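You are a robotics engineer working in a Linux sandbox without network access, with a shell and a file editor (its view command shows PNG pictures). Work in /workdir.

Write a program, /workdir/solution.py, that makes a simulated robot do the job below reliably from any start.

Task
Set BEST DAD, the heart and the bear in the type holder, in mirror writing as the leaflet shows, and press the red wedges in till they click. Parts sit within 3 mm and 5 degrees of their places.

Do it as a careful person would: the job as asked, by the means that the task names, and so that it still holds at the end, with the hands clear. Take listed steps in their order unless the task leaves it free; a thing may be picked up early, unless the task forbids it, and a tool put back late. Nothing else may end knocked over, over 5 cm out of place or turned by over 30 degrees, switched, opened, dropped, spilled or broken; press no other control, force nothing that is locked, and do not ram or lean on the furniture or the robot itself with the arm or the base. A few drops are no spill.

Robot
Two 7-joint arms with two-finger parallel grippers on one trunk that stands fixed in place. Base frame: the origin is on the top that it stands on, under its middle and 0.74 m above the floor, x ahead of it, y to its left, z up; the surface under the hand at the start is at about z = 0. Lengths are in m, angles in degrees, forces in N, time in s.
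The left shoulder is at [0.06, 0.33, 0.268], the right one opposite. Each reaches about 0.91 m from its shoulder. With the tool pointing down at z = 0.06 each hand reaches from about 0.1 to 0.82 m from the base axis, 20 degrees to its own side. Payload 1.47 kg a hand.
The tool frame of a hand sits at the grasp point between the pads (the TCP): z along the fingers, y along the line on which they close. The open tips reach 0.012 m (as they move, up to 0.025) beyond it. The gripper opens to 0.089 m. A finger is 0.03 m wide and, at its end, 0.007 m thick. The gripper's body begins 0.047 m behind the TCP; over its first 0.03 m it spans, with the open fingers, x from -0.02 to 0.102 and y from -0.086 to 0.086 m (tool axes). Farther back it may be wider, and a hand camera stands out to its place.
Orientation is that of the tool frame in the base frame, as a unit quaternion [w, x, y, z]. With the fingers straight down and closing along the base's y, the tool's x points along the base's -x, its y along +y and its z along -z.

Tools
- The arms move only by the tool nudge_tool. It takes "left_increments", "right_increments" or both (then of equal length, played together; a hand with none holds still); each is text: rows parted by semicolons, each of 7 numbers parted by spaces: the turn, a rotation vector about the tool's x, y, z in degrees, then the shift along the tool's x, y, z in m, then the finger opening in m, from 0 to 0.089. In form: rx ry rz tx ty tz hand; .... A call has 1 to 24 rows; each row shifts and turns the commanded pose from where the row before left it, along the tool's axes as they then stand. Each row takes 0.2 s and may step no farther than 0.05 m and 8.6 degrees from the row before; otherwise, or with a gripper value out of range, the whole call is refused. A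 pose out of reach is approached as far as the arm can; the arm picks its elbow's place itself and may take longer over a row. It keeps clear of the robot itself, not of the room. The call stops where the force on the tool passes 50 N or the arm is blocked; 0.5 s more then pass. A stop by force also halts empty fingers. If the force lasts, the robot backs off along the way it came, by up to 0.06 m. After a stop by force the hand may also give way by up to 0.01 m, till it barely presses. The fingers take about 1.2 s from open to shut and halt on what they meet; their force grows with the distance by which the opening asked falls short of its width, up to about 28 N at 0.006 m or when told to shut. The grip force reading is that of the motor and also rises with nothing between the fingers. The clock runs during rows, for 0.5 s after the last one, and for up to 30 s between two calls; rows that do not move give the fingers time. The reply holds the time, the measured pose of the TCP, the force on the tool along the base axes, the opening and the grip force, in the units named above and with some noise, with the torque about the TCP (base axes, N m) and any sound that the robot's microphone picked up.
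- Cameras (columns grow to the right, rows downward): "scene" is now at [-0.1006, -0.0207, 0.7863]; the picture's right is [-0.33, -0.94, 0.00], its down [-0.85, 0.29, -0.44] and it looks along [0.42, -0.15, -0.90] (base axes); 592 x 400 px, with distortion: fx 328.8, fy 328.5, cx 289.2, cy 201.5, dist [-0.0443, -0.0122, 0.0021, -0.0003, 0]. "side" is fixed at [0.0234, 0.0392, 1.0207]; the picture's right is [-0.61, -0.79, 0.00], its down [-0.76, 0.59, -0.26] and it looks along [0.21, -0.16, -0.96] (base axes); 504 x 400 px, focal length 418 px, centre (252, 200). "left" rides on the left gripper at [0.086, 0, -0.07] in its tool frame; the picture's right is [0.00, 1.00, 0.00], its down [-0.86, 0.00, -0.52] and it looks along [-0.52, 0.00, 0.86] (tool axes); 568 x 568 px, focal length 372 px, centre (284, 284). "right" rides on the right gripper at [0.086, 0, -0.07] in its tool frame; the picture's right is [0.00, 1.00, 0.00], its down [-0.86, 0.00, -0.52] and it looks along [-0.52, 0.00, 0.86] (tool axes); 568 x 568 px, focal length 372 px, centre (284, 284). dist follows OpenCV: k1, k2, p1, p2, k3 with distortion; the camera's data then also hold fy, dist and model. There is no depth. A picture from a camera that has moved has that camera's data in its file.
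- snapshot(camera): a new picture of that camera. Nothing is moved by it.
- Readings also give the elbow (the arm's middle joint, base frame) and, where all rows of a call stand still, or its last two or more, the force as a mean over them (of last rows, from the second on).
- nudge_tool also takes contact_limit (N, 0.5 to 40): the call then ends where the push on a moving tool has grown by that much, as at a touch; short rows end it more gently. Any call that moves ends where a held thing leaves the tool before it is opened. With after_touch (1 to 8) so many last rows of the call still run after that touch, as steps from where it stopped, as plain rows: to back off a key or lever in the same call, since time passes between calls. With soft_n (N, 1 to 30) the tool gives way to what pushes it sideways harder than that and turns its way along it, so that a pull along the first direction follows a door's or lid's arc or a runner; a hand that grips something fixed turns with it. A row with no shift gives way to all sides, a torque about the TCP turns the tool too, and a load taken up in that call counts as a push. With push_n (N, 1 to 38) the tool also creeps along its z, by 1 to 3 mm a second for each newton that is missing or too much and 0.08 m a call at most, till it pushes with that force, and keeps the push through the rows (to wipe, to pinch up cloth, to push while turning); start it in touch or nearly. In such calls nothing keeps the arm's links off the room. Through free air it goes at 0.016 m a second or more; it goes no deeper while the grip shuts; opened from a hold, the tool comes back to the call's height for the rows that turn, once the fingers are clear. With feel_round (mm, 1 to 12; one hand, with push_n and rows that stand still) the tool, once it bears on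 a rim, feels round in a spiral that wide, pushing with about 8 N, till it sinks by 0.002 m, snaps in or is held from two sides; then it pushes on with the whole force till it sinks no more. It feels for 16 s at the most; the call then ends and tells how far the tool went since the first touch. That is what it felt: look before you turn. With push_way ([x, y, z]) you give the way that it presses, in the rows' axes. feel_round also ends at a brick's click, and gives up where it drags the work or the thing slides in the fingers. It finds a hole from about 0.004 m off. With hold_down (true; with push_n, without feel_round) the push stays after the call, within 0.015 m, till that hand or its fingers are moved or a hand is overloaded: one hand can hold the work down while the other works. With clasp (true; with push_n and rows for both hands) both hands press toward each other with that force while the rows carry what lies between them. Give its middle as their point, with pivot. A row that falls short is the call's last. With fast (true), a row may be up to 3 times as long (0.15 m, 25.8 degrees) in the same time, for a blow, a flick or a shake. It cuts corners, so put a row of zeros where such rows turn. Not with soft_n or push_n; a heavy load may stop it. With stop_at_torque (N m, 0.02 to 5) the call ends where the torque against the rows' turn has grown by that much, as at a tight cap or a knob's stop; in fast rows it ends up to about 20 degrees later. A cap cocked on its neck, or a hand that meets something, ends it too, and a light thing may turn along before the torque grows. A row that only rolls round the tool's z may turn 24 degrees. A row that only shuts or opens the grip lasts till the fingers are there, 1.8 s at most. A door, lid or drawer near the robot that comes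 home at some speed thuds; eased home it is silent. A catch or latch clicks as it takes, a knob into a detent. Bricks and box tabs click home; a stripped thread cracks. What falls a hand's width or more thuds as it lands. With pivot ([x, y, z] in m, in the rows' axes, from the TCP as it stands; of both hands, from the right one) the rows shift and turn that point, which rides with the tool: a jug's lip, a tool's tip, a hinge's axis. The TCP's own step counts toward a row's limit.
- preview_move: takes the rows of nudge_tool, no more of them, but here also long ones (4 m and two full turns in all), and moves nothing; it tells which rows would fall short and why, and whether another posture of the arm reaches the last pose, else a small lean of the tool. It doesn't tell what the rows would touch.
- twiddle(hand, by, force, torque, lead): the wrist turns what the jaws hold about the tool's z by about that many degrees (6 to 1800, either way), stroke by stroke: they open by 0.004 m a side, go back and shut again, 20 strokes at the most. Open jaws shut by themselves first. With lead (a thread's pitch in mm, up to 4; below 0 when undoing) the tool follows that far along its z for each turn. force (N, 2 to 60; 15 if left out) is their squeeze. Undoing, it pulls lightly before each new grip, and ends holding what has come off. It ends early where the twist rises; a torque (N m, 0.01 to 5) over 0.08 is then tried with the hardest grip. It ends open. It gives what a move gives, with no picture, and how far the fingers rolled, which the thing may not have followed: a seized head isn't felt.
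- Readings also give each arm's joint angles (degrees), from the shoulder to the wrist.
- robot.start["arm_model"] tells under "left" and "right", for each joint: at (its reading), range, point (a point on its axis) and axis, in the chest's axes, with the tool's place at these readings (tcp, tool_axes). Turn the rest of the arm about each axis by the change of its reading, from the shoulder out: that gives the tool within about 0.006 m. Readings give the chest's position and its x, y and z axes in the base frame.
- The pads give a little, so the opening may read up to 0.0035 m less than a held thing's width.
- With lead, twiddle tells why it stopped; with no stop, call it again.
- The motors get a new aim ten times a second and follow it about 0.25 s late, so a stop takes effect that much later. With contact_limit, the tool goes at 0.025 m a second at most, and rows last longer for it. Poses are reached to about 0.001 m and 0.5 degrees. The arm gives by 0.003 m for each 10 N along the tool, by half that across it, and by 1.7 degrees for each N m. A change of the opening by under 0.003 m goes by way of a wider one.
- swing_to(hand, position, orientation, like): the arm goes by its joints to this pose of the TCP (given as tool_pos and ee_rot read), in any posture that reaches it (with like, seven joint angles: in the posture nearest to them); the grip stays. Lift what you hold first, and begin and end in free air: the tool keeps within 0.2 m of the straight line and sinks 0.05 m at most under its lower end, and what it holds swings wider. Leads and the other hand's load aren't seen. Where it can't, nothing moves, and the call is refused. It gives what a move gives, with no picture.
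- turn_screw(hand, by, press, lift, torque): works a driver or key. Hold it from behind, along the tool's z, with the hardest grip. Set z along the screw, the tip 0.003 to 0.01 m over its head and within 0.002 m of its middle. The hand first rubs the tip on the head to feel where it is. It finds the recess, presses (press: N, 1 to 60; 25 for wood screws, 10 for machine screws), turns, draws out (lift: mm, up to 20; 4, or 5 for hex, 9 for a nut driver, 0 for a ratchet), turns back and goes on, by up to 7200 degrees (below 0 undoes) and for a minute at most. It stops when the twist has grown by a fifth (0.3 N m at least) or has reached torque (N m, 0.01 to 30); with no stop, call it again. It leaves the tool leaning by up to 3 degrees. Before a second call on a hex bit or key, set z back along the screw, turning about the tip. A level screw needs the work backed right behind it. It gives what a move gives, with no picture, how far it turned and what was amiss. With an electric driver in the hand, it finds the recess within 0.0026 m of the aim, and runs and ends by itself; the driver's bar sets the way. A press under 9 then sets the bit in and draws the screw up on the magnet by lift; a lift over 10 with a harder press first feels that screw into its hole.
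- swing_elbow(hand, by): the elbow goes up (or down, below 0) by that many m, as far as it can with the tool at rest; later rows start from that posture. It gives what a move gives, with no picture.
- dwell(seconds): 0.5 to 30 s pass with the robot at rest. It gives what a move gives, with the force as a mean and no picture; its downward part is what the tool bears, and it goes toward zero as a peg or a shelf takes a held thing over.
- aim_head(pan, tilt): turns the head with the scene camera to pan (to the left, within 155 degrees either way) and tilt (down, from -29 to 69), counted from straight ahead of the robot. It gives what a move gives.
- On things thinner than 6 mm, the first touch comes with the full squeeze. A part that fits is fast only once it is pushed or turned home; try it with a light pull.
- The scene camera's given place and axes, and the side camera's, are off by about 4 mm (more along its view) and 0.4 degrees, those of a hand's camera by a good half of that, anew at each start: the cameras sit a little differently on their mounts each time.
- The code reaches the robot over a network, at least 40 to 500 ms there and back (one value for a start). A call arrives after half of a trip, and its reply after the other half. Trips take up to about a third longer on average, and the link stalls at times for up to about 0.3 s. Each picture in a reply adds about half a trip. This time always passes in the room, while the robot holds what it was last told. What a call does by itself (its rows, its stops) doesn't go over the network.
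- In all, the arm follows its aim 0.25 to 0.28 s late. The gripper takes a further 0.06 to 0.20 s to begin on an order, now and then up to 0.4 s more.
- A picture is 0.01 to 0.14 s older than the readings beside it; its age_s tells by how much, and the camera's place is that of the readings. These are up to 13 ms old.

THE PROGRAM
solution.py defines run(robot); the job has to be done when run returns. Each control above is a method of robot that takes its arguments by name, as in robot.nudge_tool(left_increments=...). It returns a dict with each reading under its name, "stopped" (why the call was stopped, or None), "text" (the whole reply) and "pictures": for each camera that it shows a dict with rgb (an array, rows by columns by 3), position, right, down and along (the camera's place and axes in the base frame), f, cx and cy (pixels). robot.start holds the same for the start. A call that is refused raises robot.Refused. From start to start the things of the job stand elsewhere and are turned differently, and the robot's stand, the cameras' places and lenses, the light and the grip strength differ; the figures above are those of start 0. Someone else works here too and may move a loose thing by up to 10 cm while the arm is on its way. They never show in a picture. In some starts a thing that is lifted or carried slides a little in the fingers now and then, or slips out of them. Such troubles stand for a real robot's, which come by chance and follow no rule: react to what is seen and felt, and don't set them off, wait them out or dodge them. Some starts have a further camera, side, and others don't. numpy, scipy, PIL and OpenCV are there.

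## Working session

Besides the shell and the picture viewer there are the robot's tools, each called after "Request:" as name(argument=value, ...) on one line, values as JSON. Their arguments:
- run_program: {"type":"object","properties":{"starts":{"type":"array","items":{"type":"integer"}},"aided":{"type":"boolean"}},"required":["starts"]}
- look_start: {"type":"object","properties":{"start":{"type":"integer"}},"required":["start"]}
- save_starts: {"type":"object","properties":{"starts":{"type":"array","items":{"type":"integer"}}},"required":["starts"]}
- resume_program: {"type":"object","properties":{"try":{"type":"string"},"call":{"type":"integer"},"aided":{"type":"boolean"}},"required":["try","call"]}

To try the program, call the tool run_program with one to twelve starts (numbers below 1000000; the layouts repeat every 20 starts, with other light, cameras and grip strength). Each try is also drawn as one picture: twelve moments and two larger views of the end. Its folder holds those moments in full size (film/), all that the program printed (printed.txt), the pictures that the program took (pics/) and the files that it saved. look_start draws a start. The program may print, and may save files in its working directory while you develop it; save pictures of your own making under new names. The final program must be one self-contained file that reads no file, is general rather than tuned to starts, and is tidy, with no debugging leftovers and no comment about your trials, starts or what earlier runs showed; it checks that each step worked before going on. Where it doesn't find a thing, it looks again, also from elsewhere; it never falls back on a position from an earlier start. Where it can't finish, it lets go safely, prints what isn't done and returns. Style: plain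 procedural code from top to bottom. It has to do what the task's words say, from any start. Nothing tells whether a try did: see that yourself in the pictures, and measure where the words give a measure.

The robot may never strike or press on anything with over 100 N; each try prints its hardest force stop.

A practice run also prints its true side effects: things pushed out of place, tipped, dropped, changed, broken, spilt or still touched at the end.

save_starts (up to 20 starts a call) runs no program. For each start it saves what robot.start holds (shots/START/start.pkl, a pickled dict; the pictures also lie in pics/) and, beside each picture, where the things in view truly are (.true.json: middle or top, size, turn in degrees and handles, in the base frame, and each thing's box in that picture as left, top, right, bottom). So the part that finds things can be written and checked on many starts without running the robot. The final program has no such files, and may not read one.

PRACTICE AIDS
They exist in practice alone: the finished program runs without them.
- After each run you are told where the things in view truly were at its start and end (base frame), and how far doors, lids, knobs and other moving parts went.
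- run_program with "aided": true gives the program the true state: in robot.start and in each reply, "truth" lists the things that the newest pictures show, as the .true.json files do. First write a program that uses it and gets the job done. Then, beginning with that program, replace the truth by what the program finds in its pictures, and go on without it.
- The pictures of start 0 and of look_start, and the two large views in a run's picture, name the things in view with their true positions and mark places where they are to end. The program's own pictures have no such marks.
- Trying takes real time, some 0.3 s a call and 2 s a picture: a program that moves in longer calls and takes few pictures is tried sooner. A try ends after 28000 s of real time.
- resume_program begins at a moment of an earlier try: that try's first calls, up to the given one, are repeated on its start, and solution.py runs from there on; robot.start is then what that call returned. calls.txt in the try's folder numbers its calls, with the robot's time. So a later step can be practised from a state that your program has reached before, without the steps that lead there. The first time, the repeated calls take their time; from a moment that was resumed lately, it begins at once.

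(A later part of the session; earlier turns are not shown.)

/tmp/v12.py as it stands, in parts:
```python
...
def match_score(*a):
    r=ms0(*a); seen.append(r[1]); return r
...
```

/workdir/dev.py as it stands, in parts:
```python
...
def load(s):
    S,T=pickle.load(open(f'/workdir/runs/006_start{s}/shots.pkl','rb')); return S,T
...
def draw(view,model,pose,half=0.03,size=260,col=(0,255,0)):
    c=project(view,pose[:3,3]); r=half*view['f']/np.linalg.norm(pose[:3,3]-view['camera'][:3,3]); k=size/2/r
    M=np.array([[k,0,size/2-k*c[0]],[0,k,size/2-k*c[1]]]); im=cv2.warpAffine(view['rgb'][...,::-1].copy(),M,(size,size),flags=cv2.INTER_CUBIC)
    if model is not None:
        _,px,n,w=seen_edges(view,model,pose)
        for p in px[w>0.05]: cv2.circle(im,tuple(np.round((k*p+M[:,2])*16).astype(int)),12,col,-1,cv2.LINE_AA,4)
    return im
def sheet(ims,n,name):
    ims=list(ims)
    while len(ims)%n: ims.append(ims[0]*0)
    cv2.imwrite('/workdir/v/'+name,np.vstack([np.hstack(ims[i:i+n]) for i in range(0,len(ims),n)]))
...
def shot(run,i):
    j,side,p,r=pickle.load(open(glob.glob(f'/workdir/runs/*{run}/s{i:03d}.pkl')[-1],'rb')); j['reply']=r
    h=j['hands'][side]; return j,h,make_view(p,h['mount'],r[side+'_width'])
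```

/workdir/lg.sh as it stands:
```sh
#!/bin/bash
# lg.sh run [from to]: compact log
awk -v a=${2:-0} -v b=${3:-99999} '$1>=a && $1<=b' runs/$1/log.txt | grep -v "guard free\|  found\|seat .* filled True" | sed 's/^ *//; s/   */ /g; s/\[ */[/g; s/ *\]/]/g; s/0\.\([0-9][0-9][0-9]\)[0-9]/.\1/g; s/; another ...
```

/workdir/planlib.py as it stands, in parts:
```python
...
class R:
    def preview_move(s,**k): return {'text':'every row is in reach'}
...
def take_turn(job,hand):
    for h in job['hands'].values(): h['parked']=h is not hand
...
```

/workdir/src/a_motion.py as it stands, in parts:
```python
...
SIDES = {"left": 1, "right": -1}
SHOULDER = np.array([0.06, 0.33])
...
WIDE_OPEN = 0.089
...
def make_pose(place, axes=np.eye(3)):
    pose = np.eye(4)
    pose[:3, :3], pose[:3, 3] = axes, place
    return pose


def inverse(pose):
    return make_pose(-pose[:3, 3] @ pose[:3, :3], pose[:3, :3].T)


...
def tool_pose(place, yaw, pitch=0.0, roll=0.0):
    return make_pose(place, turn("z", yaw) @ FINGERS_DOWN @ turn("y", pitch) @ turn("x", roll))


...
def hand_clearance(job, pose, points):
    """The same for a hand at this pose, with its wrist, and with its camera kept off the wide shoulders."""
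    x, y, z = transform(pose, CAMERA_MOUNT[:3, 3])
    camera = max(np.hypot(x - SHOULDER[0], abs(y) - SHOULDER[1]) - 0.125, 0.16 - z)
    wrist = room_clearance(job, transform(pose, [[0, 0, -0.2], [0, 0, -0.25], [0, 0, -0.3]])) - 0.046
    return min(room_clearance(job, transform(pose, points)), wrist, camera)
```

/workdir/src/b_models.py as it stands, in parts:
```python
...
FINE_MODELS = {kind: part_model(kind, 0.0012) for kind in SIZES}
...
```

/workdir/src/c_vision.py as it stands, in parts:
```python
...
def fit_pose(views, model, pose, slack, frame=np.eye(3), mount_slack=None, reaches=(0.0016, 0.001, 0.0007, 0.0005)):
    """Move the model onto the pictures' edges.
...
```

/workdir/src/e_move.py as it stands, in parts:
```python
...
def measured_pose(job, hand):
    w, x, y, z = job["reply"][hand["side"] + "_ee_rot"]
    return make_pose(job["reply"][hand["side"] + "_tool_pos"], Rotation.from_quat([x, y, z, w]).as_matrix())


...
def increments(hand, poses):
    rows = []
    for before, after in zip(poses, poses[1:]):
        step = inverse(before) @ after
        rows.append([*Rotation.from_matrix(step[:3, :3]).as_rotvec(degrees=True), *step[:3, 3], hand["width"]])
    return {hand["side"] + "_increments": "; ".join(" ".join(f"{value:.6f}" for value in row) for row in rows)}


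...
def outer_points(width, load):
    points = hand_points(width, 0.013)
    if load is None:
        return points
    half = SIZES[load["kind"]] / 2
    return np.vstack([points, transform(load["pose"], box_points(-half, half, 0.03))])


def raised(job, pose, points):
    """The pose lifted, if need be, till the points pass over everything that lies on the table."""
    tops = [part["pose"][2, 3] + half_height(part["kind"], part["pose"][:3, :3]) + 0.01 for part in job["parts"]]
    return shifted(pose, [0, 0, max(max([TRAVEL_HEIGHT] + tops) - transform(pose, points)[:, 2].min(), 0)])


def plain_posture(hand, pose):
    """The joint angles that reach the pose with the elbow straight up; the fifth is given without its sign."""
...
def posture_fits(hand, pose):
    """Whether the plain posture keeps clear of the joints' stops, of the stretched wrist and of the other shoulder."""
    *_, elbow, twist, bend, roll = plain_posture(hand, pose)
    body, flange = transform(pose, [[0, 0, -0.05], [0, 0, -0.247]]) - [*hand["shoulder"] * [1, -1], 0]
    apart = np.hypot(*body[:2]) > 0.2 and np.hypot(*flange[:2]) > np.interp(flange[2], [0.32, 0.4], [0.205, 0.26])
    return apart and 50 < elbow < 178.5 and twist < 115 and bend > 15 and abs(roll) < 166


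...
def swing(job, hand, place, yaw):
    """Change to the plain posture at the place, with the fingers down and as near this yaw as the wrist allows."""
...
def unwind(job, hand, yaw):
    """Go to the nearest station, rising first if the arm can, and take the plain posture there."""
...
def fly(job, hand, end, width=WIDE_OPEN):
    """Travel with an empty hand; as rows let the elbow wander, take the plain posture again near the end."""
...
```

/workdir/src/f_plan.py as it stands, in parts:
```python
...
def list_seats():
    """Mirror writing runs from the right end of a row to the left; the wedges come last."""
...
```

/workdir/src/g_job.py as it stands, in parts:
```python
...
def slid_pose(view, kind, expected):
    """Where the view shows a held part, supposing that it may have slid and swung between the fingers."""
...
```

```bash
cd /workdir && ./lg.sh 028_start124 340 560 | grep -v "  found" | cut -c1-220; echo; ./lg.sh 028_start92 828 1372 | grep -v "  found" | cut -c1-200
```

```text
345.9 pick True (.157 -.093 .038 | 45 0 0) open 0.034 w .021 in hand [-9. 0. 27.6]
354.7 hold True pic 26 [0.1 0.2 0.][-0. 0. 0.1] free [-0.7 0.2 0.6][-0.2 1.1 0.1] holder [0. -0.2] -90.21 sh [0.69 0.7 0.83]
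370.3 settle True [0.5 0.2] -> 1.0 calls 3
373.2 guard STOP off [0.3 0.1 3.7] F [-1.0, 0.1, 0.6] w .021 
373.2 lowered True height 0.6
381.3 advance D left D +z0 (.043 -.175 .010) yaw 104.0 sc 106 sh 0.67 lead 20
389.7 read pic 28 1 D +z0 (.043 -.176 .010) yaw 102.8 sc 83 sh 0.64 lead 17
389.7 advance -> None
389.7 advance D right D +z0 (.043 -.176 .010) yaw 102.8 sc 83 sh 0.64 lead 17
389.7 no travel left (.060 -.146 .083 | -120 -25 -0) (.290 .560 .290 | -5 0 -0)
389.7 # unwind
422.3 read pic 29 1 S -z0 (.050 -.170 .012) yaw -31.0 sc -17 sh 0.05 lead -17
422.3 read pic 29 1 S -z0 (.059 -.154 .012) yaw 151.4 sc -16 sh 0.05 lead -16
431.0 read pic 30 2 S -y0 (.044 -.179 .011) yaw 149.6 sc -34 sh 0.05 lead -34
431.0 read pic 30 2 E -y0 (.060 -.169 .011) yaw 149.8 sc -32 sh 0.07 lead -32
431.0 askew pic 30 2 [0.043 -0.176 0.011] S +x47 (.060 -.161 .017) yaw -76.2 sc -20 sh 0.07 lead -20
446.7 read pic 31 3 E -z0 (.049 -.170 .012) yaw -35.9 sc -55 sh 0.05 lead -55
446.7 read pic 31 3 S -z0 (.067 -.170 .012) yaw -28.9 sc -55 sh 0.06 lead -55
446.7 askew pic 31 3 [0.043 -0.176 0.011] T -x45 (.050 -.163 .033) yaw 112.8 sc -38 sh 0.06 lead -38
446.7 advance -> False
446.7 # look_again
477.1 review 4 BEST........ [3.197e-01 2.000e-04]
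516.9 advance D right D +z0 (.124 -.185 .010) yaw 101.3 sc 94 sh 0.70 lead 29
558.9 read pic 42 1 D +z0 (.124 -.186 .011) yaw 100.5 sc 84 sh 0.65 lead 17

828.0 review 4 BESTDADhb... [.220 -.050]
828.0 advance wedge right wedge +z0 (.059 .097 .009) yaw 24.0 sc 96 sh 0.64 lead 37
854.3 read pic 61 1 wedge +z0 (.060 .098 .009) yaw 23.9 sc 83 sh 0.65 lead 33
868.1 pick True (.067 .102 .037 | -156 0 -0) open 0.034 w .022 in hand [-8.5 -0. 28.3]
871.6 hold True pic 62 [-0. -0.3 -0.][-0. 0. 0.] free [0.4 -0.4 -0.5][0.2 1.2 -0.3] holder [-0.2 -0.4] -89.78 sh [0.66 0.69 0.88]
880.5 ! nudge_tool right heard snap | guard w .022 F [-0.4, 0.3, 0.4] 
880.5 guard STOP off [-0.3 -0.3 3.3] F [-0.4, 0.3, 0.4] w .022 
880.5 lowered True height 0.3
883.1 advance wedge right wedge +z0 (.194 .173 .018) yaw 157.2 sc 151 sh 0.58 lead 84
892.8 read pic 63 1 wedge +z0 (.194 .174 .018) yaw 155.6 sc 59 sh 0.62 lead 13
900.6 settle True [1.1 0.2] -> 1.0 calls 3
909.0 settle True [2.1 0.2] -> 0.9 calls 3
912.0 pick True (.202 .170 .050 | 156 -36 0) open 0.034 w 0.022 in hand [11.9 0. 31.3]
916.6 hold False pic 64 [0.2 -0.4 0.8][-0.1 -0.4 -0.] free [0.2 -0.4 0.8][-0.1 -0.4 -0.] holder [0. 0.] -89.78 sh [0.41 0.69 0.77]
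916.6 lowered False height 34.7
916.6 # empty_hand
928.5 guard STOP off [0.2 0. 6.] F [-0.6, -0.4, 0.9] w 0.022 
931.1 put_down (.283 .113 .051 | -90 -36 -0) wedge +z0 (.283 .104 .019) yaw -89.8 sc 0 sh 0.00 lead 0
931.1 seat wedge filled False clicked False
931.1 advance -> False
931.1 # look_again
949.7 review 4 BESTDADhbw.. [.220 -.050]
987.5 advance wedge right wedge +z0 (.191 -.285 .019) yaw 8.6 sc 146 sh 0.57 lead 68
1021.9 read pic 75 1 wedge +z0 (.189 -.284 .018) yaw 9.3 sc 69 sh 0.69 lead 19
1029.4 settle True [0.9 0.2] -> 1.7 calls 3
1035.8 pick True (.198 -.282 .050 | -171 -36 0) open 0.034 w .021 in hand [11.9 0. 31.3]
1039.7 hold False pic 76 [0.3 -0.4 0.8][0.1 0.3 -0.] free [0.3 -0.4 0.8][0.1 0.3 -0.] holder [0. 0.] -89.88 sh [0.37 0.7 0.82]
1039.7 lowered False height 34.7
1039.7 # empty_hand
1046.5 settle True [4. 0.3] -> 0.8 calls 2
1051.2 guard STOP off [0.1 1.1 6.4] F [-0.5, -0.1, 1.0] w .021 
1053.8 put_down (.244 .089 .051 | -120 -36 -0) wedge +z0 (.239 .083 .019) yaw -119.9 sc 0 sh 0.00 lead 0
1053.8 seat wedge filled False clicked False
1053.8 advance -> False
1053.8 # look_again
1073.0 review 4 BESTDADhbw.. [0.22 -.050]
1111.1 advance wedge right wedge +z0 (.240 .084 .017) yaw 60.6 sc 186 sh 0.65 lead 110
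1140.0 swing right (.249 .080 .159 | -119 0 -0) [6 3 60 127 -3 52 -102] [50 2 16 127 -1 52 5] off plain 16
1142.1 read pic 87 1 wedge +z0 (.239 .083 .018) yaw 59.6 sc 79 sh 0.68 lead 27
1156.8 settle True [1. 0.2] -> 0.6 calls 3
1159.6 pick True (.244 .091 .050 | -120 -36 -0) open 0.034 w .022 in hand [11.9 0. 31.3]
1162.0 hold False pic 88 [0.2 -0.5 0.6][-0.3 0.2 0.1] free [0.2 -0.5 0.6][-0.3 0.2 0.1] holder [0. 0.] -89.90 sh [0.36 0.74 0.81]
1162.0 lowered False height 34.7
1162.0 # empty_hand
1172.2 guard STOP off [-1.7 0.8 6.1] F [-0.2, -0.3, 1.4] w .022 
1175.0 put_down (.244 .089 .051 | -120 -36 -0) wedge +z0 (.237 .083 .019) yaw -119.8 sc 0 sh 0.00 lead 0
1175.0 seat wedge filled False clicked False
1175.0 advance -> False
1175.0 # look_again
1194.3 review 4 BESTDADhbw.. [0.22 -.050]
1232.3 advance wedge right wedge +z0 (.238 .083 .017) yaw 60.9 sc 183 sh 0.64 lead 98
1260.9 swing right (.250 .080 .159 | -119 0 -0) [6 2 60 128 -2 51 -104] [53 2 12 127 0 52 4] off plain 12
1263.0 read pic 99 1 wedge +z0 (.238 .081 .018) yaw 61.4 sc 82 sh 0.69 lead 30
1274.1 pick True (.242 .089 .051 | -119 -36 0) open 0.034 w .022 in hand [11.9 -0. 31.3]
1276.6 hold True pic 100 [0.9 -0.4 0.][0. -0. -0.] free [0.1 -0.4 0.3][0.1 -0.3 -0.1] holder [-0.2 -0.4] -89.92 sh [0.76 0.79 0.77]
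1290.4 settle True [1. 0.3] -> 1.0 calls 3
1293.3 ! nudge_tool right heard snap | guard w .022 F [-3.2, 0.6, -1.9] 
1293.3 guard STOP off [0.1 -0.7 3.3] F [-3.2, 0.6, -1.9] w .022 
1293.3 lowered True height 0.3
1296.3 advance wedge right wedge -z0 (.284 .104 .020) yaw 90.6 sc 108 sh 0.78 lead 36
1299.3 read pic 101 1 wedge +z0 (.283 .104 .018) yaw 89.7 sc 77 sh 0.70 lead 28
1313.6 pick True (.283 .096 .047 | -90 -0 -0) open 0.034 w .021 in hand [8.5 0. 28.3]
1321.2 hold True pic 102 [0.3 0.2 -0.][0. -0. 0.1] free [-0.9 0.4 -1.5][0.7 -2.1 -0.] holder [1.1 0.4] -89.88 sh [0.68 0.74 0.87]
1331.5 ! nudge_tool right heard snap | guard w .021 F [1.1, 1.0, -2.1] 
1331.5 guard STOP off [-0.1 0.3 3.3] F [1.1, 1.0, -2.1] w .021 
1331.5 lowered True height 0.3
1371.8 end calls 576 previews 208 pics 106 cpu 121 {'fit_pose': 13, 'read_part': 86, 'find_parts': 86, 'grips': 5, 'lower_into_seat': 4, 'set_in': 5, 'advance': 21, 'look_again': 52}
```

```bash
cd /workdir && cat dev.py ed.py probe.sh resume_head.py; cat src/b_models.py src/c_vision.py
```

```text
import pickle,json,glob,time,sys
exec(''.join(open(f).read() for f in sorted(glob.glob('/workdir/src/[a-g]_*.py'))))
np.set_printoptions(precision=2,suppress=True,linewidth=180)
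KN=['B','E','S','T','D','A','D','heart','bear','wedge','wedge','wedge']
def load(s):
    S,T=pickle.load(open(f'/workdir/runs/006_start{s}/shots.pkl','rb')); return S,T
HS=np.array([.005,.005,.001,.003,.003,.03]); MS=np.array([.003,.003,.005,.005,.005,.005])
def calib(S,T,side,sel=None):
    H=[t for t in T if t['name']=='type holder'][0]['centre']
    V=[make_view(p,np.zeros(6),w) for tag,sd,p,w in S if tag=='holder' and sd==side]
    if sel: V=[V[i] for i in sel]
    pose,m=fit_pose(V,HOLDER_MODEL,make_pose([H[0],H[1],0.0247],turn('z',-90)),HS,mount_slack=MS,reaches=(.005,.004,.003,.002,.001,.0007,.0005,.0005))
    return pose,m,V,H
def draw(view,model,pose,half=0.03,size=260,col=(0,255,0)):
    c=project(view,pose[:3,3]); r=half*view['f']/np.linalg.norm(pose[:3,3]-view['camera'][:3,3]); k=size/2/r
    M=np.array([[k,0,size/2-k*c[0]],[0,k,size/2-k*c[1]]]); im=cv2.warpAffine(view['rgb'][...,::-1].copy(),M,(size,size),flags=cv2.INTER_CUBIC)
    if model is not None:
        _,px,n,w=seen_edges(view,model,pose)
        for p in px[w>0.05]: cv2.circle(im,tuple(np.round((k*p+M[:,2])*16).astype(int)),12,col,-1,cv2.LINE_AA,4)
    return im
def sheet(ims,n,name):
    ims=list(ims)
    while len(ims)%n: ims.append(ims[0]*0)
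    cv2.imwrite('/workdir/v/'+name,np.vstack([np.hstack(ims[i:i+n]) for i in range(0,len(ims),n)]))
def mkjob(T):
    H=[t for t in T if t['name']=='type holder'][0]['centre']
    return dict(failures=[],holder=make_pose([H[0],H[1],0.0247],turn('z',-90)),board=make_pose([H[0],H[1],0.0045],turn('z',-90)))
def restname(p):
    z=p[2,:3]; k=np.abs(z).argmax(); return ('+' if z[k]>0 else '-')+'xyz'[k]+'%2d'%np.degrees(np.arccos(min(1,abs(z[k]))))
def shot(run,i):
    j,side,p,r=pickle.load(open(glob.glob(f'/workdir/runs/*{run}/s{i:03d}.pkl')[-1],'rb')); j['reply']=r
    h=j['hands'][side]; return j,h,make_view(p,h['mount'],r[side+'_width'])
def edit(p, pairs):
    s=open(p).read()
    for a,b in pairs:
        assert s.count(a)==1,(p,a,s.count(a))
        s=s.replace(a,b)
    open(p,'w').write(s)
def block(p,start,end,new):
    s=open(p).read(); a=s.index(start); b=s.index(end,a) if end else len(s)
    open(p,'w').write(s[:a]+new+s[b:])
#!/bin/bash
# probe.sh file: solution.py = src + devlog + file (which redefines run)
cd /workdir; cat src/[a-g]_*.py devlog.py $1 > solution.py; python -m py_compile solution.py

def resumed(robot, path, unfill=()):
    job = _pk.load(open(path, "rb"))[0]
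    old = job["seats"]
    job.update(robot=robot, reply=robot.start, seats=list_seats(), reviewed=False, failures=[]); _J["job"] = job
    for seat, was in zip(job["seats"], old):
        seat.update(filled=was["filled"], used=was.get("used", was["filled"]), clicked=was["clicked"])
    for hand in job["hands"].values():
        hand.update(aim=measured_pose(job, hand), load=None, width=WIDE_OPEN)
        hand["parked"] = abs(hand["aim"][1, 3]) > 0.55
    return job
def finish(job):
    try:
        fill_seats(job)
        for hand in job["hands"].values(): park(job, hand)
    except Exception: _log(_tb.format_exc()); print(_tb.format_exc()[-600:])
    print([(s["filled"], s["clicked"]) for s in job["seats"] if not s["filled"] or s["kind"] == "wedge"])
    _log("end calls", _J.get("n"), "cpu %.0f" % _tm.process_time(), {k[4:]: round(v) for k, v in _J.items() if k[:4] == "cpu_" and v > 3})


# ---------------------------------------------------------------- edge models

CAMERA_MOUNT = make_pose([0.086, 0, -0.07], turn("y", -31.15) @ turn("z", 90))
CHANCE = 0.25
HOLDER_OPENINGS = [
    "-1,9.5 85,9.5 85,32.5 -1,32.5",
    "-14,-32.5 85,-32.5 85,-9.5 -14,-9.5",
    "-66,-26.5 -24.9,-26.5 -24.9,26.5 -66,26.5 -66,11.5 -84.5,11.5 -84.5,-11.5 -66,-11.5"]
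WIDTHS = {"B": 18, "E": 16, "S": 15, "T": 17, "D": 19, "A": 21, "heart": 20, "bear": 40, "wedge": 18}
SIZES = {kind: np.array([width, 52 if kind == "bear" else 22, 20 if kind == "wedge" else 21.4]) / 1000
         for kind, width in WIDTHS.items()}
RELIEF = 0.0014
RESTS = [np.eye(3), turn("x", 90), turn("x", -90), turn("y", 90), turn("y", -90), turn("x", 180)]
GLYPHS = {
    "B": [
        "-5.3,-7.9 -3.5,-8.7 -2,-8.9 5.3,-8.9 7.1,-8.5 7.2,-7.9 5.6,-7 5.2,-3.4 5.4,6.1 6.3,7.6 7.2,8.1 7.2,8.9 "
        "-0.8,9.1 -3.1,8.8 -5.3,7.8 -6.2,5.1 -6,3.3 -5.1,1.2 -5.5,0.2 -6.9,-1.6 -7.4,-3.8 -6.9,-6.2",
        "1.3,1.5 -1,1.7 -2.2,3 -2.4,5.2 -1.6,6.8 0,7.4 1.4,7",
        "-1,-7.4 -2.7,-6.3 -3.7,-4.2 -3.6,-2.6 -2.3,-0.8 -0.7,-0.2 1.1,-0.3 1.5,-1.1 1.7,-3.6 1.5,-6.8 0.4,-7.4"],
    "E": [
        "-6.2,-8.9 -1,-9.1 6.3,-8.8 6.2,-8.3 4.8,-7.5 4.6,-4.8 4.8,7.1 5.2,7.6 6.4,8.1 6.3,8.7 -3.1,8.9 -5.5,8.6 "
        "-5.7,5.2 -5.3,4.5 -4.6,4.7 -4.1,6.7 -3.4,7.3 -0.2,7.4 0.9,6.9 1.2,5 1,1.3 0.6,1 -2,1 -2.7,2.5 -3.5,2.8 "
        "-3.8,-1.8 -3.6,-2.5 -2.9,-2.6 -1.9,-0.9 0.8,-0.9 1.1,-1.8 1.1,-6.9 0.7,-7.4 -3.9,-7.5 -4.9,-7 -5.5,-4.6 "
        "-6.3,-4.2 -6.6,-7.3"],
    "S": [
        "5.6,-8.3 6.2,-6.8 6.1,-4.5 5.6,-3.6 4.8,-3.9 4,-6.4 2.9,-7.2 1,-7.6 -1.6,-7.2 -2.4,-6.3 -2.8,-5.3 "
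        "-2.6,-3.8 -1.9,-3 -0.2,-1.9 3.6,-0.2 5.3,1.5 6.1,3.5 5.9,5.4 5.4,6.4 3.5,8 1.3,8.7 -2.4,8.7 -4.5,8.2 "
        "-4.7,4.7 -4.3,4.3 -3.8,4.3 -3.4,4.7 -2.6,6.8 -0.6,7.5 2.1,7 2.8,6.3 3,5.4 2.2,3.8 0.6,2.8 -2.9,1.5 "
        "-4.4,0.5 -5.4,-1 -6.1,-3.9 -5.2,-6.5 -3.7,-8 -1.4,-8.9 2.6,-9"],
    "T": [
        "3.6,-9.1 3.8,-8.8 3.6,-8.3 2.2,-7.6 1.7,-6.9 2,5.9 2.7,7.1 3.6,7.3 5.1,7.1 5.6,6.5 6,4.2 6.9,3.8 7.1,4.2 "
        "7,8.3 6.7,8.6 3.4,8.8 -6.8,8.7 -7,5.4 -6.7,4 -5.9,4.3 -5.7,6.5 -5.2,7.1 -2.5,7.4 -1.8,6.8 -1.9,-6.7 "
        "-2.3,-7.7 -4,-8.2 -4.1,-8.9 0.6,-9.3"],
    "D": [
        "-5.3,-7.4 -3,-8.6 -0.7,-9 7.7,-8.8 7.6,-8.1 6.3,-7.6 5.9,-7.1 5.8,2.7 6,7.2 6.3,7.6 7.7,8 7.7,8.7 0.9,9 "
        "-1.6,8.8 -4.3,8 -6,6.7 -6.9,5.4 -7.6,3.8 -8,1.7 -8.1,-1.4 -7.3,-4.7",
        "-0.4,-7.4 -2.3,-6.8 -3.4,-5.2 -4,-2.6 -4.1,0.7 -3.7,3.4 -2.9,5.5 -1.1,7 1,7.3 1.9,6.6 2,-5.4 1.5,-6.9"],
    "A": [
        "8.8,-9 9,-8.4 7.5,-6.8 2.1,8.6 1.4,9.1 -1.4,9.1 -7.3,-6.6 -8.6,-7.9 -8.9,-8.7 -7.2,-9 -1.7,-8.9 -1.6,-8.4 "
        "-2.5,-7.6 -2.7,-7.1 -2.4,-5.1 -1.8,-3.7 -1.2,-3.4 3.7,-3.2 4.3,-3.4 4.9,-4.1 5.6,-6.5 5.3,-7.2 4.2,-8 "
        "4.2,-8.8 4.9,-9.1",
        "3.5,-1.5 -1,-1.5 1.2,4.3"],
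    "heart": [
        "-0.4,-7.1 0.1,-7.1 1.1,-5.5 6.2,-0.9 7.8,1.3 8.1,2.8 7.9,4.8 6.9,6.2 5.4,7.3 2.6,7.2 0,5.9 -2.6,7.3 "
        "-4.6,7.4 -5.8,7 -7.3,6 -8.2,4.4 -8.4,2.7 -7.4,0.3 -2.1,-5"],
    "bear": [
        "11.2,-23.1 13.9,-20.8 14.5,-18.2 13.1,-15.6 10,-13.5 10.5,-9.5 14.6,-8 16.5,-6 16.9,-4.2 16,-2 14.4,-0.5 "
        "12.8,0.1 9.3,0.4 8.4,0.1 6.8,2 9.3,4.8 10.7,7.5 11.1,10.5 10.4,13.8 12.4,17.3 12,19.3 10.9,20.9 8.7,21.8 "
        "6.8,21.6 4.1,19.3 -0.2,19.9 -4.1,19.5 -6.7,21.7 -9.7,21.7 -11.9,19.9 -12.4,17.4 -10.5,14.3 -11,11.3 "
        "-10.8,8.2 -9.3,5.4 -6.8,2.2 -8.7,-0.2 -11.4,0.2 -14.2,-0.4 -16.6,-3.2 -16.6,-5.5 -15.7,-7.1 -14.3,-8.2 "
        "-11.2,-9.1 -10.6,-10.7 -11.9,-13.9 -14.6,-17.1 -14.8,-18.7 -14.3,-20.4 -12.4,-22.6 -10,-23.3 -8.4,-23.4 "
        "-6,-22.6 -3.3,-20.3 -0.1,-20.8 3.1,-20.4 6.8,-23.2 9.5,-23.5"],
    "wedge": [f"-7,{y - 1} 7,{y - 1} 7,{y + 1} -7,{y + 1}" for y in (-6, 0, 6)]}


def outline(text):
    return np.array([pair.split(",") for pair in text.split()], float) / 1000


def edge_rows(points, along, face, side, weight=1.0, relief=0.0, printed=False, dark_inside=False):
    values = {"along": along, "face": face, "side": side}
    flags = {"weight": weight, "relief": relief, "printed": printed, "dark_inside": dark_inside}
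    return {"points": points, **{key: np.broadcast_to(value, points.shape) for key, value in values.items()},
            **{key: np.full(len(points), value) for key, value in flags.items()}}


def joined(pieces):
    return {key: np.concatenate([piece[key] for piece in pieces]) for key in pieces[0]}


def box_edges(size, spacing):
    pieces, unit = [], np.eye(3)
    for axis in range(3):
        count = max(int(size[axis] / spacing), 2)
        line = ((np.arange(count) + 0.5) / count - 0.5)[:, None] * (size[axis] - 0.001) * unit[axis]
        for face in (unit[axis - 1], -unit[axis - 1]):
            for side in (unit[axis - 2], -unit[axis - 2]):
                pieces.append(edge_rows(line + (face + side) * size / 2, unit[axis], face, side))
    return pieces


def outline_edges(corners, plane, spacing, **flags):
    """Points along a closed outline, which runs anticlockwise round its inside, in the x-y plane of a pose."""
    closed = np.vstack([corners, corners[:1]])
    run = np.concatenate([[0], np.cumsum(np.linalg.norm(np.diff(closed, axis=0), axis=1))])
    at = np.arange(spacing / 2, run[-1], spacing)
    flat = np.stack([np.interp(at, run, closed[:, 0]), np.interp(at, run, closed[:, 1]), 0 * at], 1)
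    along = np.pad(np.diff(closed, axis=0)[np.searchsorted(run, at) - 1], ((0, 0), (0, 1)))
    along = along / np.linalg.norm(along, axis=1, keepdims=True) @ plane[:3, :3].T
    return edge_rows(transform(plane, flat), along, plane[:3, 2], np.cross(along, plane[:3, 2]), printed=True, **flags)


def holder_model():
    """The edges of the holder's top; its frame lies in the middle of that face, x to the right and y ahead."""
    rim = HOLDER_SIZE[:2] / 2 * [[-1, -1], [1, -1], [1, 1], [-1, 1]]
    return joined([outline_edges(corners, np.eye(4), 0.003) for corners in [rim, *map(outline, HOLDER_OPENINGS)]])


def face_only(model):
    return {key: values[model["points"][:, 2] > 0.004] for key, values in model.items()}


def part_model(kind, spacing):
    """The edges of a block and of its raised face; its frame lies in its middle, x to the right and z up."""
    relief = RELIEF / 3 if kind == "wedge" else RELIEF
    face = make_pose([0, 0, SIZES[kind][2] / 2 + relief - 0.0002])
    stretch = 2 if kind == "bear" else 1
    model = joined(box_edges(SIZES[kind] - 0.0003, stretch * spacing) + [
        outline_edges(outline(text), face, 0.75 * stretch * spacing, relief=relief, dark_inside=kind != "wedge")
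        for text in GLYPHS[kind]])
    return {**model, "weight": model["weight"] * stretch ** 0.5}


HOLDER_MODEL = holder_model()
BOARD_MODEL = joined(box_edges(BOARD_SIZE, 0.01))
FINE_MODELS = {kind: part_model(kind, 0.0012) for kind in SIZES}
COARSE_MODELS = {kind: part_model(kind, 0.0025) for kind in SIZES}
PLAIN_MODELS = {kind: joined(box_edges(SIZES[kind], SIZES[kind][1] / 6)) for kind in ("E", "heart", "bear")}
SQUARE_TURNS = Rotation.create_group("O").as_matrix().round()
ANY_TURNS = Rotation.random(1200, 0).as_matrix()


# ---------------------------------------------------------------- matching edge models to pictures

SURVEY_SLACK = [0.005, 0.005, 0.002, 0.003, 0.003, 0.03]
HOLDER_SLACK = [0.005, 0.005, 0.00005, 0.002, 0.002, 0.03]
RESTING_SLACK = [0.002, 0.002, 0.0003, 0.004, 0.004, 0.1]
LEANING_SLACK = [0.002, 0.002, 0.002, 0.08, 0.08, 0.1]
MOUNT_SLACK = [0.003, 0.003, 0.005, 0.005, 0.005, 0.005]
LONG_REACHES = (0.008, 0.006, 0.004, 0.003, 0.002, 0.001, 0.0007, 0.0005, 0.0005)


def gradients(rgb):
    """Gradients of each colour with the slow shading taken out, relative to the local brightness."""
    image = rgb.astype(np.float32)
    sharp = cv2.GaussianBlur(image, (0, 0), 0.7) - 0.8 * cv2.GaussianBlur(image, (0, 0), 3.0)
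    level = cv2.GaussianBlur(image.mean(2), (0, 0), 5.0)[..., None] + 15
    return [cv2.Sobel(sharp, cv2.CV_32F, dx, 1 - dx, scale=1 / 8) / level for dx in (1, 0)]


def make_view(picture, mount_error, width):
    """A hand camera's picture with its corrected pose, its sharp gradients and a mask of what the hand hides."""
    u, _, vt = np.linalg.svd(np.array([picture["right"], picture["down"], picture["along"]]).T)
    told = make_pose(picture["position"], u @ vt)
    view = {"told": told, "camera": nudged(told, mount_error), "rgb": picture["rgb"], "f": picture["f"],
            "centre": np.array([picture["cx"], picture["cy"]]) - 0.5, "tool": told @ inverse(CAMERA_MOUNT)}
    view["gx"], view["gy"] = gradients(picture["rgb"])
    hidden = np.zeros(picture["rgb"].shape[:2], np.uint8)
    hidden[-38:] = 1
    for low, high in finger_boxes(width):
        high = np.maximum(high, [0, -1, -0.04])
        corners = box_points(np.maximum(low, [-1, -1, -0.05]), high, 1.0)
        pixels = project(view, transform(view["tool"], corners))
        cv2.fillConvexPoly(hidden, cv2.convexHull(np.round(pixels).astype(np.int32)), 1)
    view["open"] = view["free"] = cv2.erode(1 - hidden, np.ones((7, 7), np.uint8), borderValue=0)
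    return view


def project(view, points):
    seen = (points - view["camera"][:3, 3]) @ view["camera"][:3, :3]
    return seen[..., :2] / np.maximum(seen[..., 2:], 0.005) * view["f"] + view["centre"]


def sample(image, pixels):
    grid = pixels.astype(np.float32).reshape(len(pixels), -1, 2)
    values = cv2.remap(image, grid, None, cv2.INTER_LINEAR, borderMode=cv2.BORDER_REPLICATE)
    return values.reshape(pixels.shape[:-1] + image.shape[2:])


def seen_edges(view, model, poses):
    """Model points as the view shows them at one or many poses: points, pixels, normals and weights."""
    axes, place = poses[..., :3, :3], poses[..., None, :3, 3]
    back = np.swapaxes(axes, -1, -2)
    sight = (view["camera"][:3, 3] - place) @ axes - model["points"]
    distance = np.linalg.norm(sight, axis=-1)
    face, side = ((sight * model[key]).sum(-1) / distance for key in ("face", "side"))
    points = model["points"] - ((side > 0) * model["relief"])[..., None] * model["face"]
    placed = points @ back + place
    pixels = project(view, placed)
    along = project(view, placed + 1e-4 * model["along"] @ back) - pixels
    length = np.linalg.norm(along, axis=-1) + 1e-9
    normals = np.stack([-along[..., 1], along[..., 0]], -1) / length[..., None]
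    facing = np.where(model["printed"], (face - 0.15) / 0.3, (np.maximum(face, side) - 0.02) / 0.1)
    column, row = (np.clip(np.round(pixels[..., k]), 0, view["free"].shape[1 - k] - 1).astype(int) for k in (0, 1))
    weights = np.clip(facing, 0, 1) * np.minimum(length * distance / view["f"] / 1e-4, 1) * view["free"][row, column]
    return points, pixels, normals, weights * model["weight"]


def edge_strength(gx, gy, normals, dark_inside):
    """How much the gradients look like an edge with these normals; printed edges must darken inwards."""
    across = gx * normals[..., :1] + gy * normals[..., 1:]
    lengthwise = gy * normals[..., :1] - gx * normals[..., 1:]
    plain = np.sqrt((across ** 2).sum(-1))
    strength = np.where(dark_inside, 1.7 * across[..., 1], plain)
    return np.maximum(strength - np.sqrt((lengthwise ** 2).sum(-1)), 0), plain


def evidence(strength, dark_inside):
    return strength / (strength + np.where(dark_inside, 0.08, 0.025))


def find_edges(view, model, pose, reach):
    """Search along each seen model point's normal, up to reach (m), for the likeliest edge in the picture."""
    points, pixels, normals, weights = seen_edges(view, model, pose)
    use = weights > 0.05
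    if not use.any():
        return None
    points, pixels, normals, weights = points[use], pixels[use], normals[use], weights[use]
    dark_inside = model["dark_inside"][use, None]
    span = max(reach * view["f"] / np.linalg.norm(pose[:3, 3] - view["camera"][:3, 3]), 1.0)
    steps = np.arange(-np.ceil(span) - 1, np.ceil(span) + 1.1, 0.5)
    line = pixels[:, None] + steps[:, None] * normals[:, None]
    strength, plain = edge_strength(sample(view["gx"], line), sample(view["gy"], line), normals[:, None], dark_inside)
    before, here, after = plain[:, :-4], plain[:, 2:-2], plain[:, 4:]
    peak = (here >= plain[:, 1:-3]) & (here > plain[:, 3:-1])
    offsets = steps[2:-2] + np.clip(0.5 * (after - before) / np.maximum(2 * here - before - after, 1e-6), -0.5, 0.5)
    merit = peak * evidence(strength[:, 2:-2], dark_inside) * np.exp(-0.5 * (offsets / span) ** 2)
    best = (np.arange(len(points)), merit.argmax(1))
    return {"points": points, "normals": normals, "pixels": pixels + offsets[best][:, None] * normals,
            "merit": merit[best], "weights": weights, "span": span}


def match_score(views, model, pose):
    """Edge length that the pictures bear out beyond chance, and the share of the model's edges that they bear out."""
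    found = [edges for view in views if (edges := find_edges(view, model, pose, 0.0005))]
    length = sum(edges["weights"].sum() for edges in found)
    borne = sum(edges["weights"] @ edges["merit"] for edges in found)
    return borne - CHANCE * length, borne / max(length, 20.0)


def fit_pose(views, model, pose, slack, frame=np.eye(3), mount_slack=None, reaches=(0.0016, 0.001, 0.0007, 0.0005)):
    """Move the model onto the pictures' edges.

    slack says how far the pose may be off along and about the axes of frame (m, rad). With mount_slack the error of
    the camera's mount is fitted too, and the views are corrected by it. Returns the pose and that error.
    """
    scale = np.concatenate([slack, [] if mount_slack is None else mount_slack])

    def apply(values):
        step = values * scale
        axes = Rotation.from_rotvec(frame @ step[3:6]).as_matrix() @ pose[:3, :3]
        if mount_slack is not None:
            for view in views:
                view["camera"] = nudged(view["told"], step[6:])
        return make_pose(pose[:3, 3] + frame @ step[:3], axes)

    def misses(values, found):
        moved = apply(values)
        return np.concatenate([((project(view, transform(moved, edges["points"])) - edges["pixels"])
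                                * edges["normals"]).sum(1) / edges["span"] for view, edges in found])

    values = np.zeros(len(scale))
    for reach in reaches:
        moved = apply(values)
        found = [(view, edges) for view in views if (edges := find_edges(view, model, moved, reach))]
        if not found:
            break
        trust = np.concatenate([edges["weights"] * edges["merit"] for _, edges in found])
        miss = misses(values, found)
        slopes = np.stack([misses(values + 1e-3 * unit, found) - miss for unit in np.eye(len(scale))], 1) / 1e-3
        step = np.zeros(len(scale))
        for _ in range(4):
            weighted = slopes.T * (trust / (0.25 + (miss + slopes @ step) ** 2))
            step = -np.linalg.solve(weighted @ slopes + np.eye(len(scale)), weighted @ miss + values)
        values = values + step
    return apply(values), (values * scale)[6:]
```

```bash
cd /workdir && cat > /tmp/h1.py <<'E'
exec(open('/workdir/dev.py').read())
ims=[]
def d(a,b):
    x=inverse(a)@b; return "%s%s"%(np.round(x[:3,3]*1000,1),np.round(Rotation.from_matrix(x[:3,:3]).as_rotvec(degrees=True),1))
for i in (64,76,88,100):
    j,h,v=shot('028_start92',i); load=h['load']
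    model, expected = FINE_MODELS[load["kind"]], v["tool"] @ load["pose"]
    firm, _ = fit_pose([v], model, expected, [0.001, 0.0005, 0.00003, 0.001, 0.001, 0.005], expected[:3, :3])
    slid=slid_pose(v,load['kind'],expected)
    # firm fit started from the point of the sight line through the slid pose at the expected height
    ray=slid[:3,3]-v['camera'][:3,3]; k=(expected[:3,3]-slid[:3,3])@expected[:3,2]/(ray@expected[:3,2])
    st=make_pose(slid[:3,3]+k*ray,expected[:3,:3])
    firm2,_=fit_pose([v], model, st, [0.001, 0.0005, 0.00003, 0.001, 0.001, 0.005], expected[:3, :3])
    print(i,'firm',d(expected,firm),np.round(match_score([v],model,firm),2),'slid',d(expected,slid),np.round(match_score([v],model,slid),2),'firm2',d(expected,firm2),np.round(match_score([v],model,firm2),2))
    ims+=[draw(v,None,expected,0.022,300),draw(v,model,firm,0.022,300),draw(v,model,slid,0.022,300),draw(v,model,firm2,0.022,300)]
sheet(ims,4,'h1.png')
E
python /tmp/h1.py
```

```text
64 firm [ 2.1 -0.4  0. ][-0.  0.  0.] [34.46  0.69] slid [ 0.2 -0.4  0.8][-0.1 -0.4 -0. ] [41.1   0.77] firm2 [ 2.2 -0.5  0. ][-0. -0.  0.] [34.74  0.7 ]
76 firm [ 2.3 -0.4  0. ][-0.  0.  0.] [37.4  0.7] slid [ 0.3 -0.4  0.8][ 0.1  0.3 -0. ] [43.47  0.82] firm2 [ 2.4 -0.5  0. ][ 0.  0. -0.] [38.71  0.73]
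88 firm [ 1.7 -0.5  0. ][-0.  -0.   0.1] [38.86  0.74] slid [ 0.2 -0.5  0.6][-0.3  0.2  0.1] [43.18  0.81] firm2 [ 1.8 -0.5  0. ][-0. -0.  0.] [39.17  0.74]
100 firm [ 0.9 -0.4  0. ][ 0. -0. -0.] [39.56  0.76] slid [ 0.1 -0.4  0.3][ 0.1 -0.3 -0.1] [42.14  0.79] firm2 [ 1.  -0.4  0. ][ 0.  -0.  -0.1] [40.03  0.77]
```

View /workdir/v/h1.png

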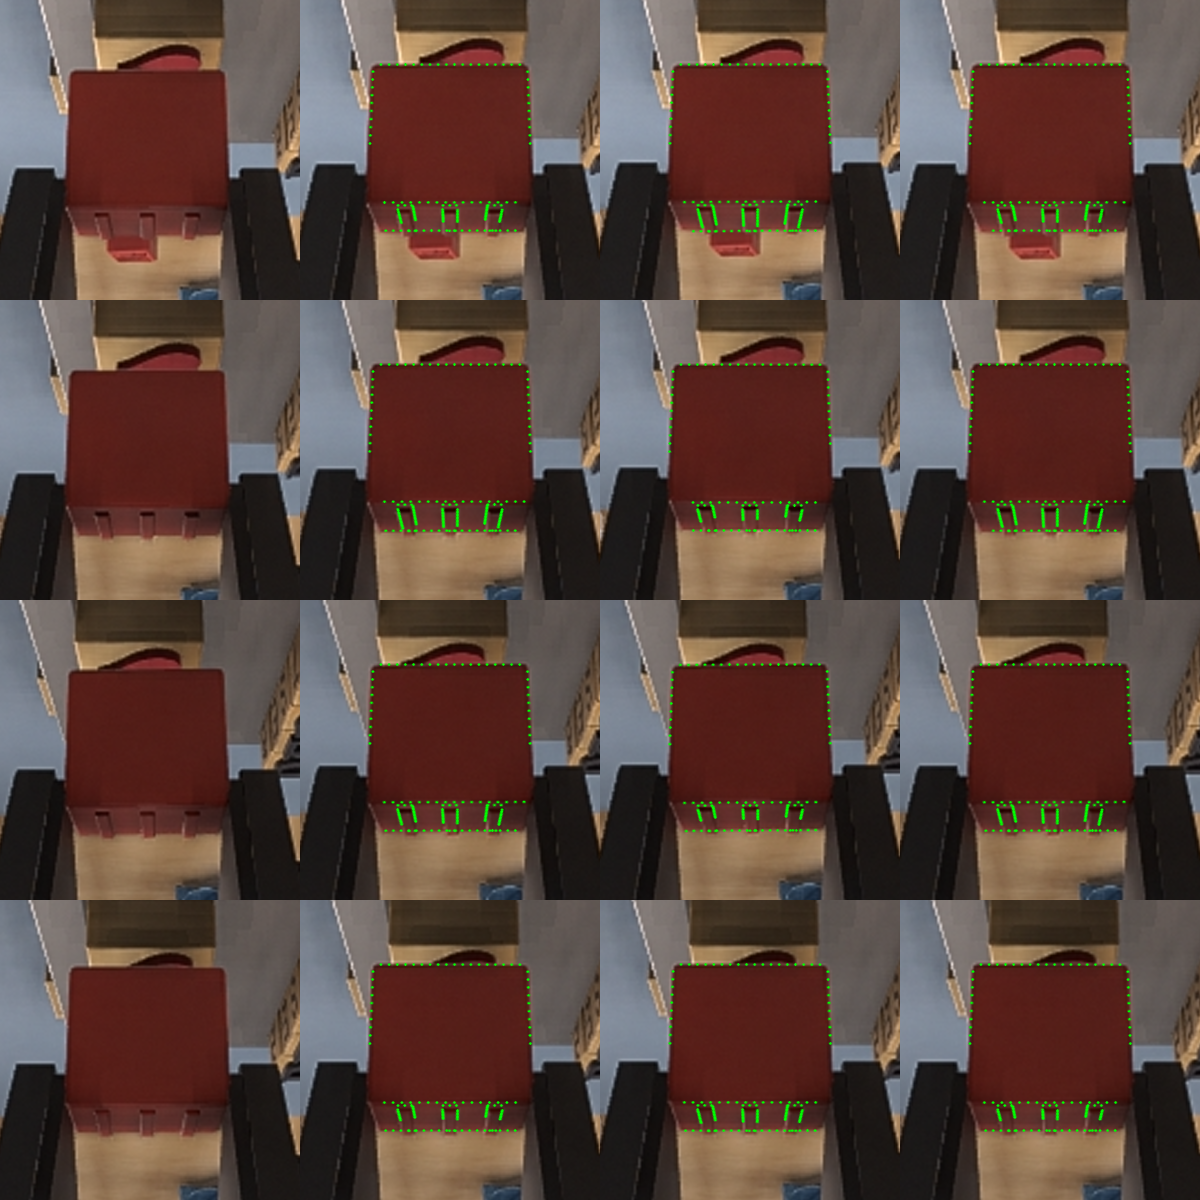

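```bash
cd /workdir && cat > /tmp/p_col.py <<'E'

def run(robot):
    job = {"robot": robot, "reply": robot.start, "clicks": 0, "surveys": 0, "reviewed": False, "leaflet": None,
           "parts": [], "failures": [], "seats": list_seats(), "hands": {}}
    for side, sign in SIDES.items():
        hand = {"side": side, "shoulder": SHOULDER * [1, sign], "mount": np.zeros(6), "width": WIDE_OPEN,
                "load": None, "parked": False}
        job["hands"][side] = {**hand, "aim": measured_pose(job, hand)}
    for hand in job["hands"].values():
        unwind(job, hand, 90 * SIDES[hand["side"]])
    hand = job["hands"]["left"]; take_turn(job, hand)
    out = []
    rng = np.random.default_rng(0)
    for bearing in (0, -45):
      for yaw in (180, 135, 90, -135, -90, 45, -45):
        b = np.radians(bearing); u = np.array([np.cos(b), np.sin(b)])
        st = np.array([*(SHOULDER + 0.29 * u), 0.16])
        fly(job, hand, tool_pose(st, bearing + 180), 0.034); swing(job, hand, st, bearing + yaw)
        for pitch in (0, -15, -28, -36, -45, -55, 28, 42):
            for r in (0.085, 0.1, 0.115, 0.13, 0.145, 0.16):
                pose = tool_pose([*(SHOULDER + r * u), 0.042], bearing + yaw, pitch)
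                pts = outer_points(0.034, None)
                fits, cl = posture_fits(hand, pose), hand_clearance(job, pose, pts)
                if cl < 0.004: continue
                up = raised(job, pose, pts)
                mid = make_pose(hand["aim"][:3, 3], pose[:3, :3])
                t = robot.preview_move(**increments(hand, [hand["aim"], mid, up, pose]))["text"]
                out.append((bearing, yaw, pitch, r, fits, cl, plain_posture(hand, pose), t))
    _pk.dump(out, open("col.pkl", "wb"))
    print(len(out))
E
./probe.sh /tmp/p_col.py
```

```text
(no output)
```

Request:
run_program(starts=[97], aided=true)

```text
start 97: the program ran to its end; ended at 154 s after 424 calls; force stops 0; side effects: none; picture: runs/029_start97/film.png
truly, at the start (base frame, m): wood type letter middle [0.189, -0.092, 0.02], turned 26.0 degrees; wood type letter middle [0.166, 0.14, 0.02], turned 134.0 degrees; wood type letter middle [0.346, 0.102, 0.02], turned 64.0 degrees; wood type letter middle [0.41, 0.323, 0.011], turned 166.0 degrees; wood type letter middle [0.36, -0.001, 0.02], turned 66.0 degrees; wood type letter middle [0.093, -0.084, 0.011], turned -128.0 degrees; heart block middle [0.281, 0.204, 0.02], turned -89.0 degrees; bear block middle [0.158, 0.044, 0.019], turned 99.0 degrees; locking wedge middle [0.12, 0.104, 0.01], turned 169.0 degrees; locking wedge middle [0.366, 0.04, 0.019], turned 30.0 degrees; locking wedge middle [0.406, 0.079, 0.011], turned 79.0 degrees; type leaflet middle [0.538, 0.106, 0.133], turned -91.0 degrees; type holder middle [0.27, 0.05, 0.017], turned -90.0 degrees; guest towel middle [0.397, 0.599, 0.023], its own corners [[0.522, 0.628, 0.001], [0.409, 0.641, 0.004], [0.251, 0.656, 0.003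], [0.384, 0.557, 0.017]], 18% lying open; setting board middle [0.27, 0.05, 0.008], turned -90.0 degrees
truly, at the end (base frame, m): wood type letter middle [0.189, -0.092, 0.02], turned 26.0 degrees; wood type letter middle [0.166, 0.14, 0.02], turned 134.0 degrees; wood type letter middle [0.346, 0.102, 0.02], turned 64.0 degrees; wood type letter middle [0.41, 0.323, 0.011], turned 166.0 degrees; wood type letter middle [0.36, -0.001, 0.02], turned 66.0 degrees; wood type letter middle [0.165, 0.33, 0.011], turned -17.0 degrees; wood type letter middle [0.093, -0.084, 0.011], turned -128.0 degrees; heart block middle [0.281, 0.204, 0.02], turned -89.0 degrees; bear block middle [0.158, 0.044, 0.019], turned 99.0 degrees; locking wedge middle [0.12, 0.104, 0.01], turned 169.0 degrees; locking wedge middle [0.366, 0.04, 0.019], turned 30.0 degrees; locking wedge middle [0.406, 0.079, 0.011], turned 79.0 degrees; type holder middle [0.27, 0.05, 0.017], turned -90.0 degrees; setting board middle [0.27, 0.05, 0.008], turned -90.0 degrees; type leaflet middle [0.538, 0.106, 0.133], turned -91.0 degrees; blue t-shirt middle [0.367, -0.479, 0.032], its own corners (two of the hem, then the upper outer ends) [[0.446, -0.474, 0.001], [0.374, -0.483, 0.001], [0.318, -0.381, 0.001], [0.422, -0.556, 0.001]], the middle of its top edge [0.283, -0.457, 0.005], 21% lying open
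340
```

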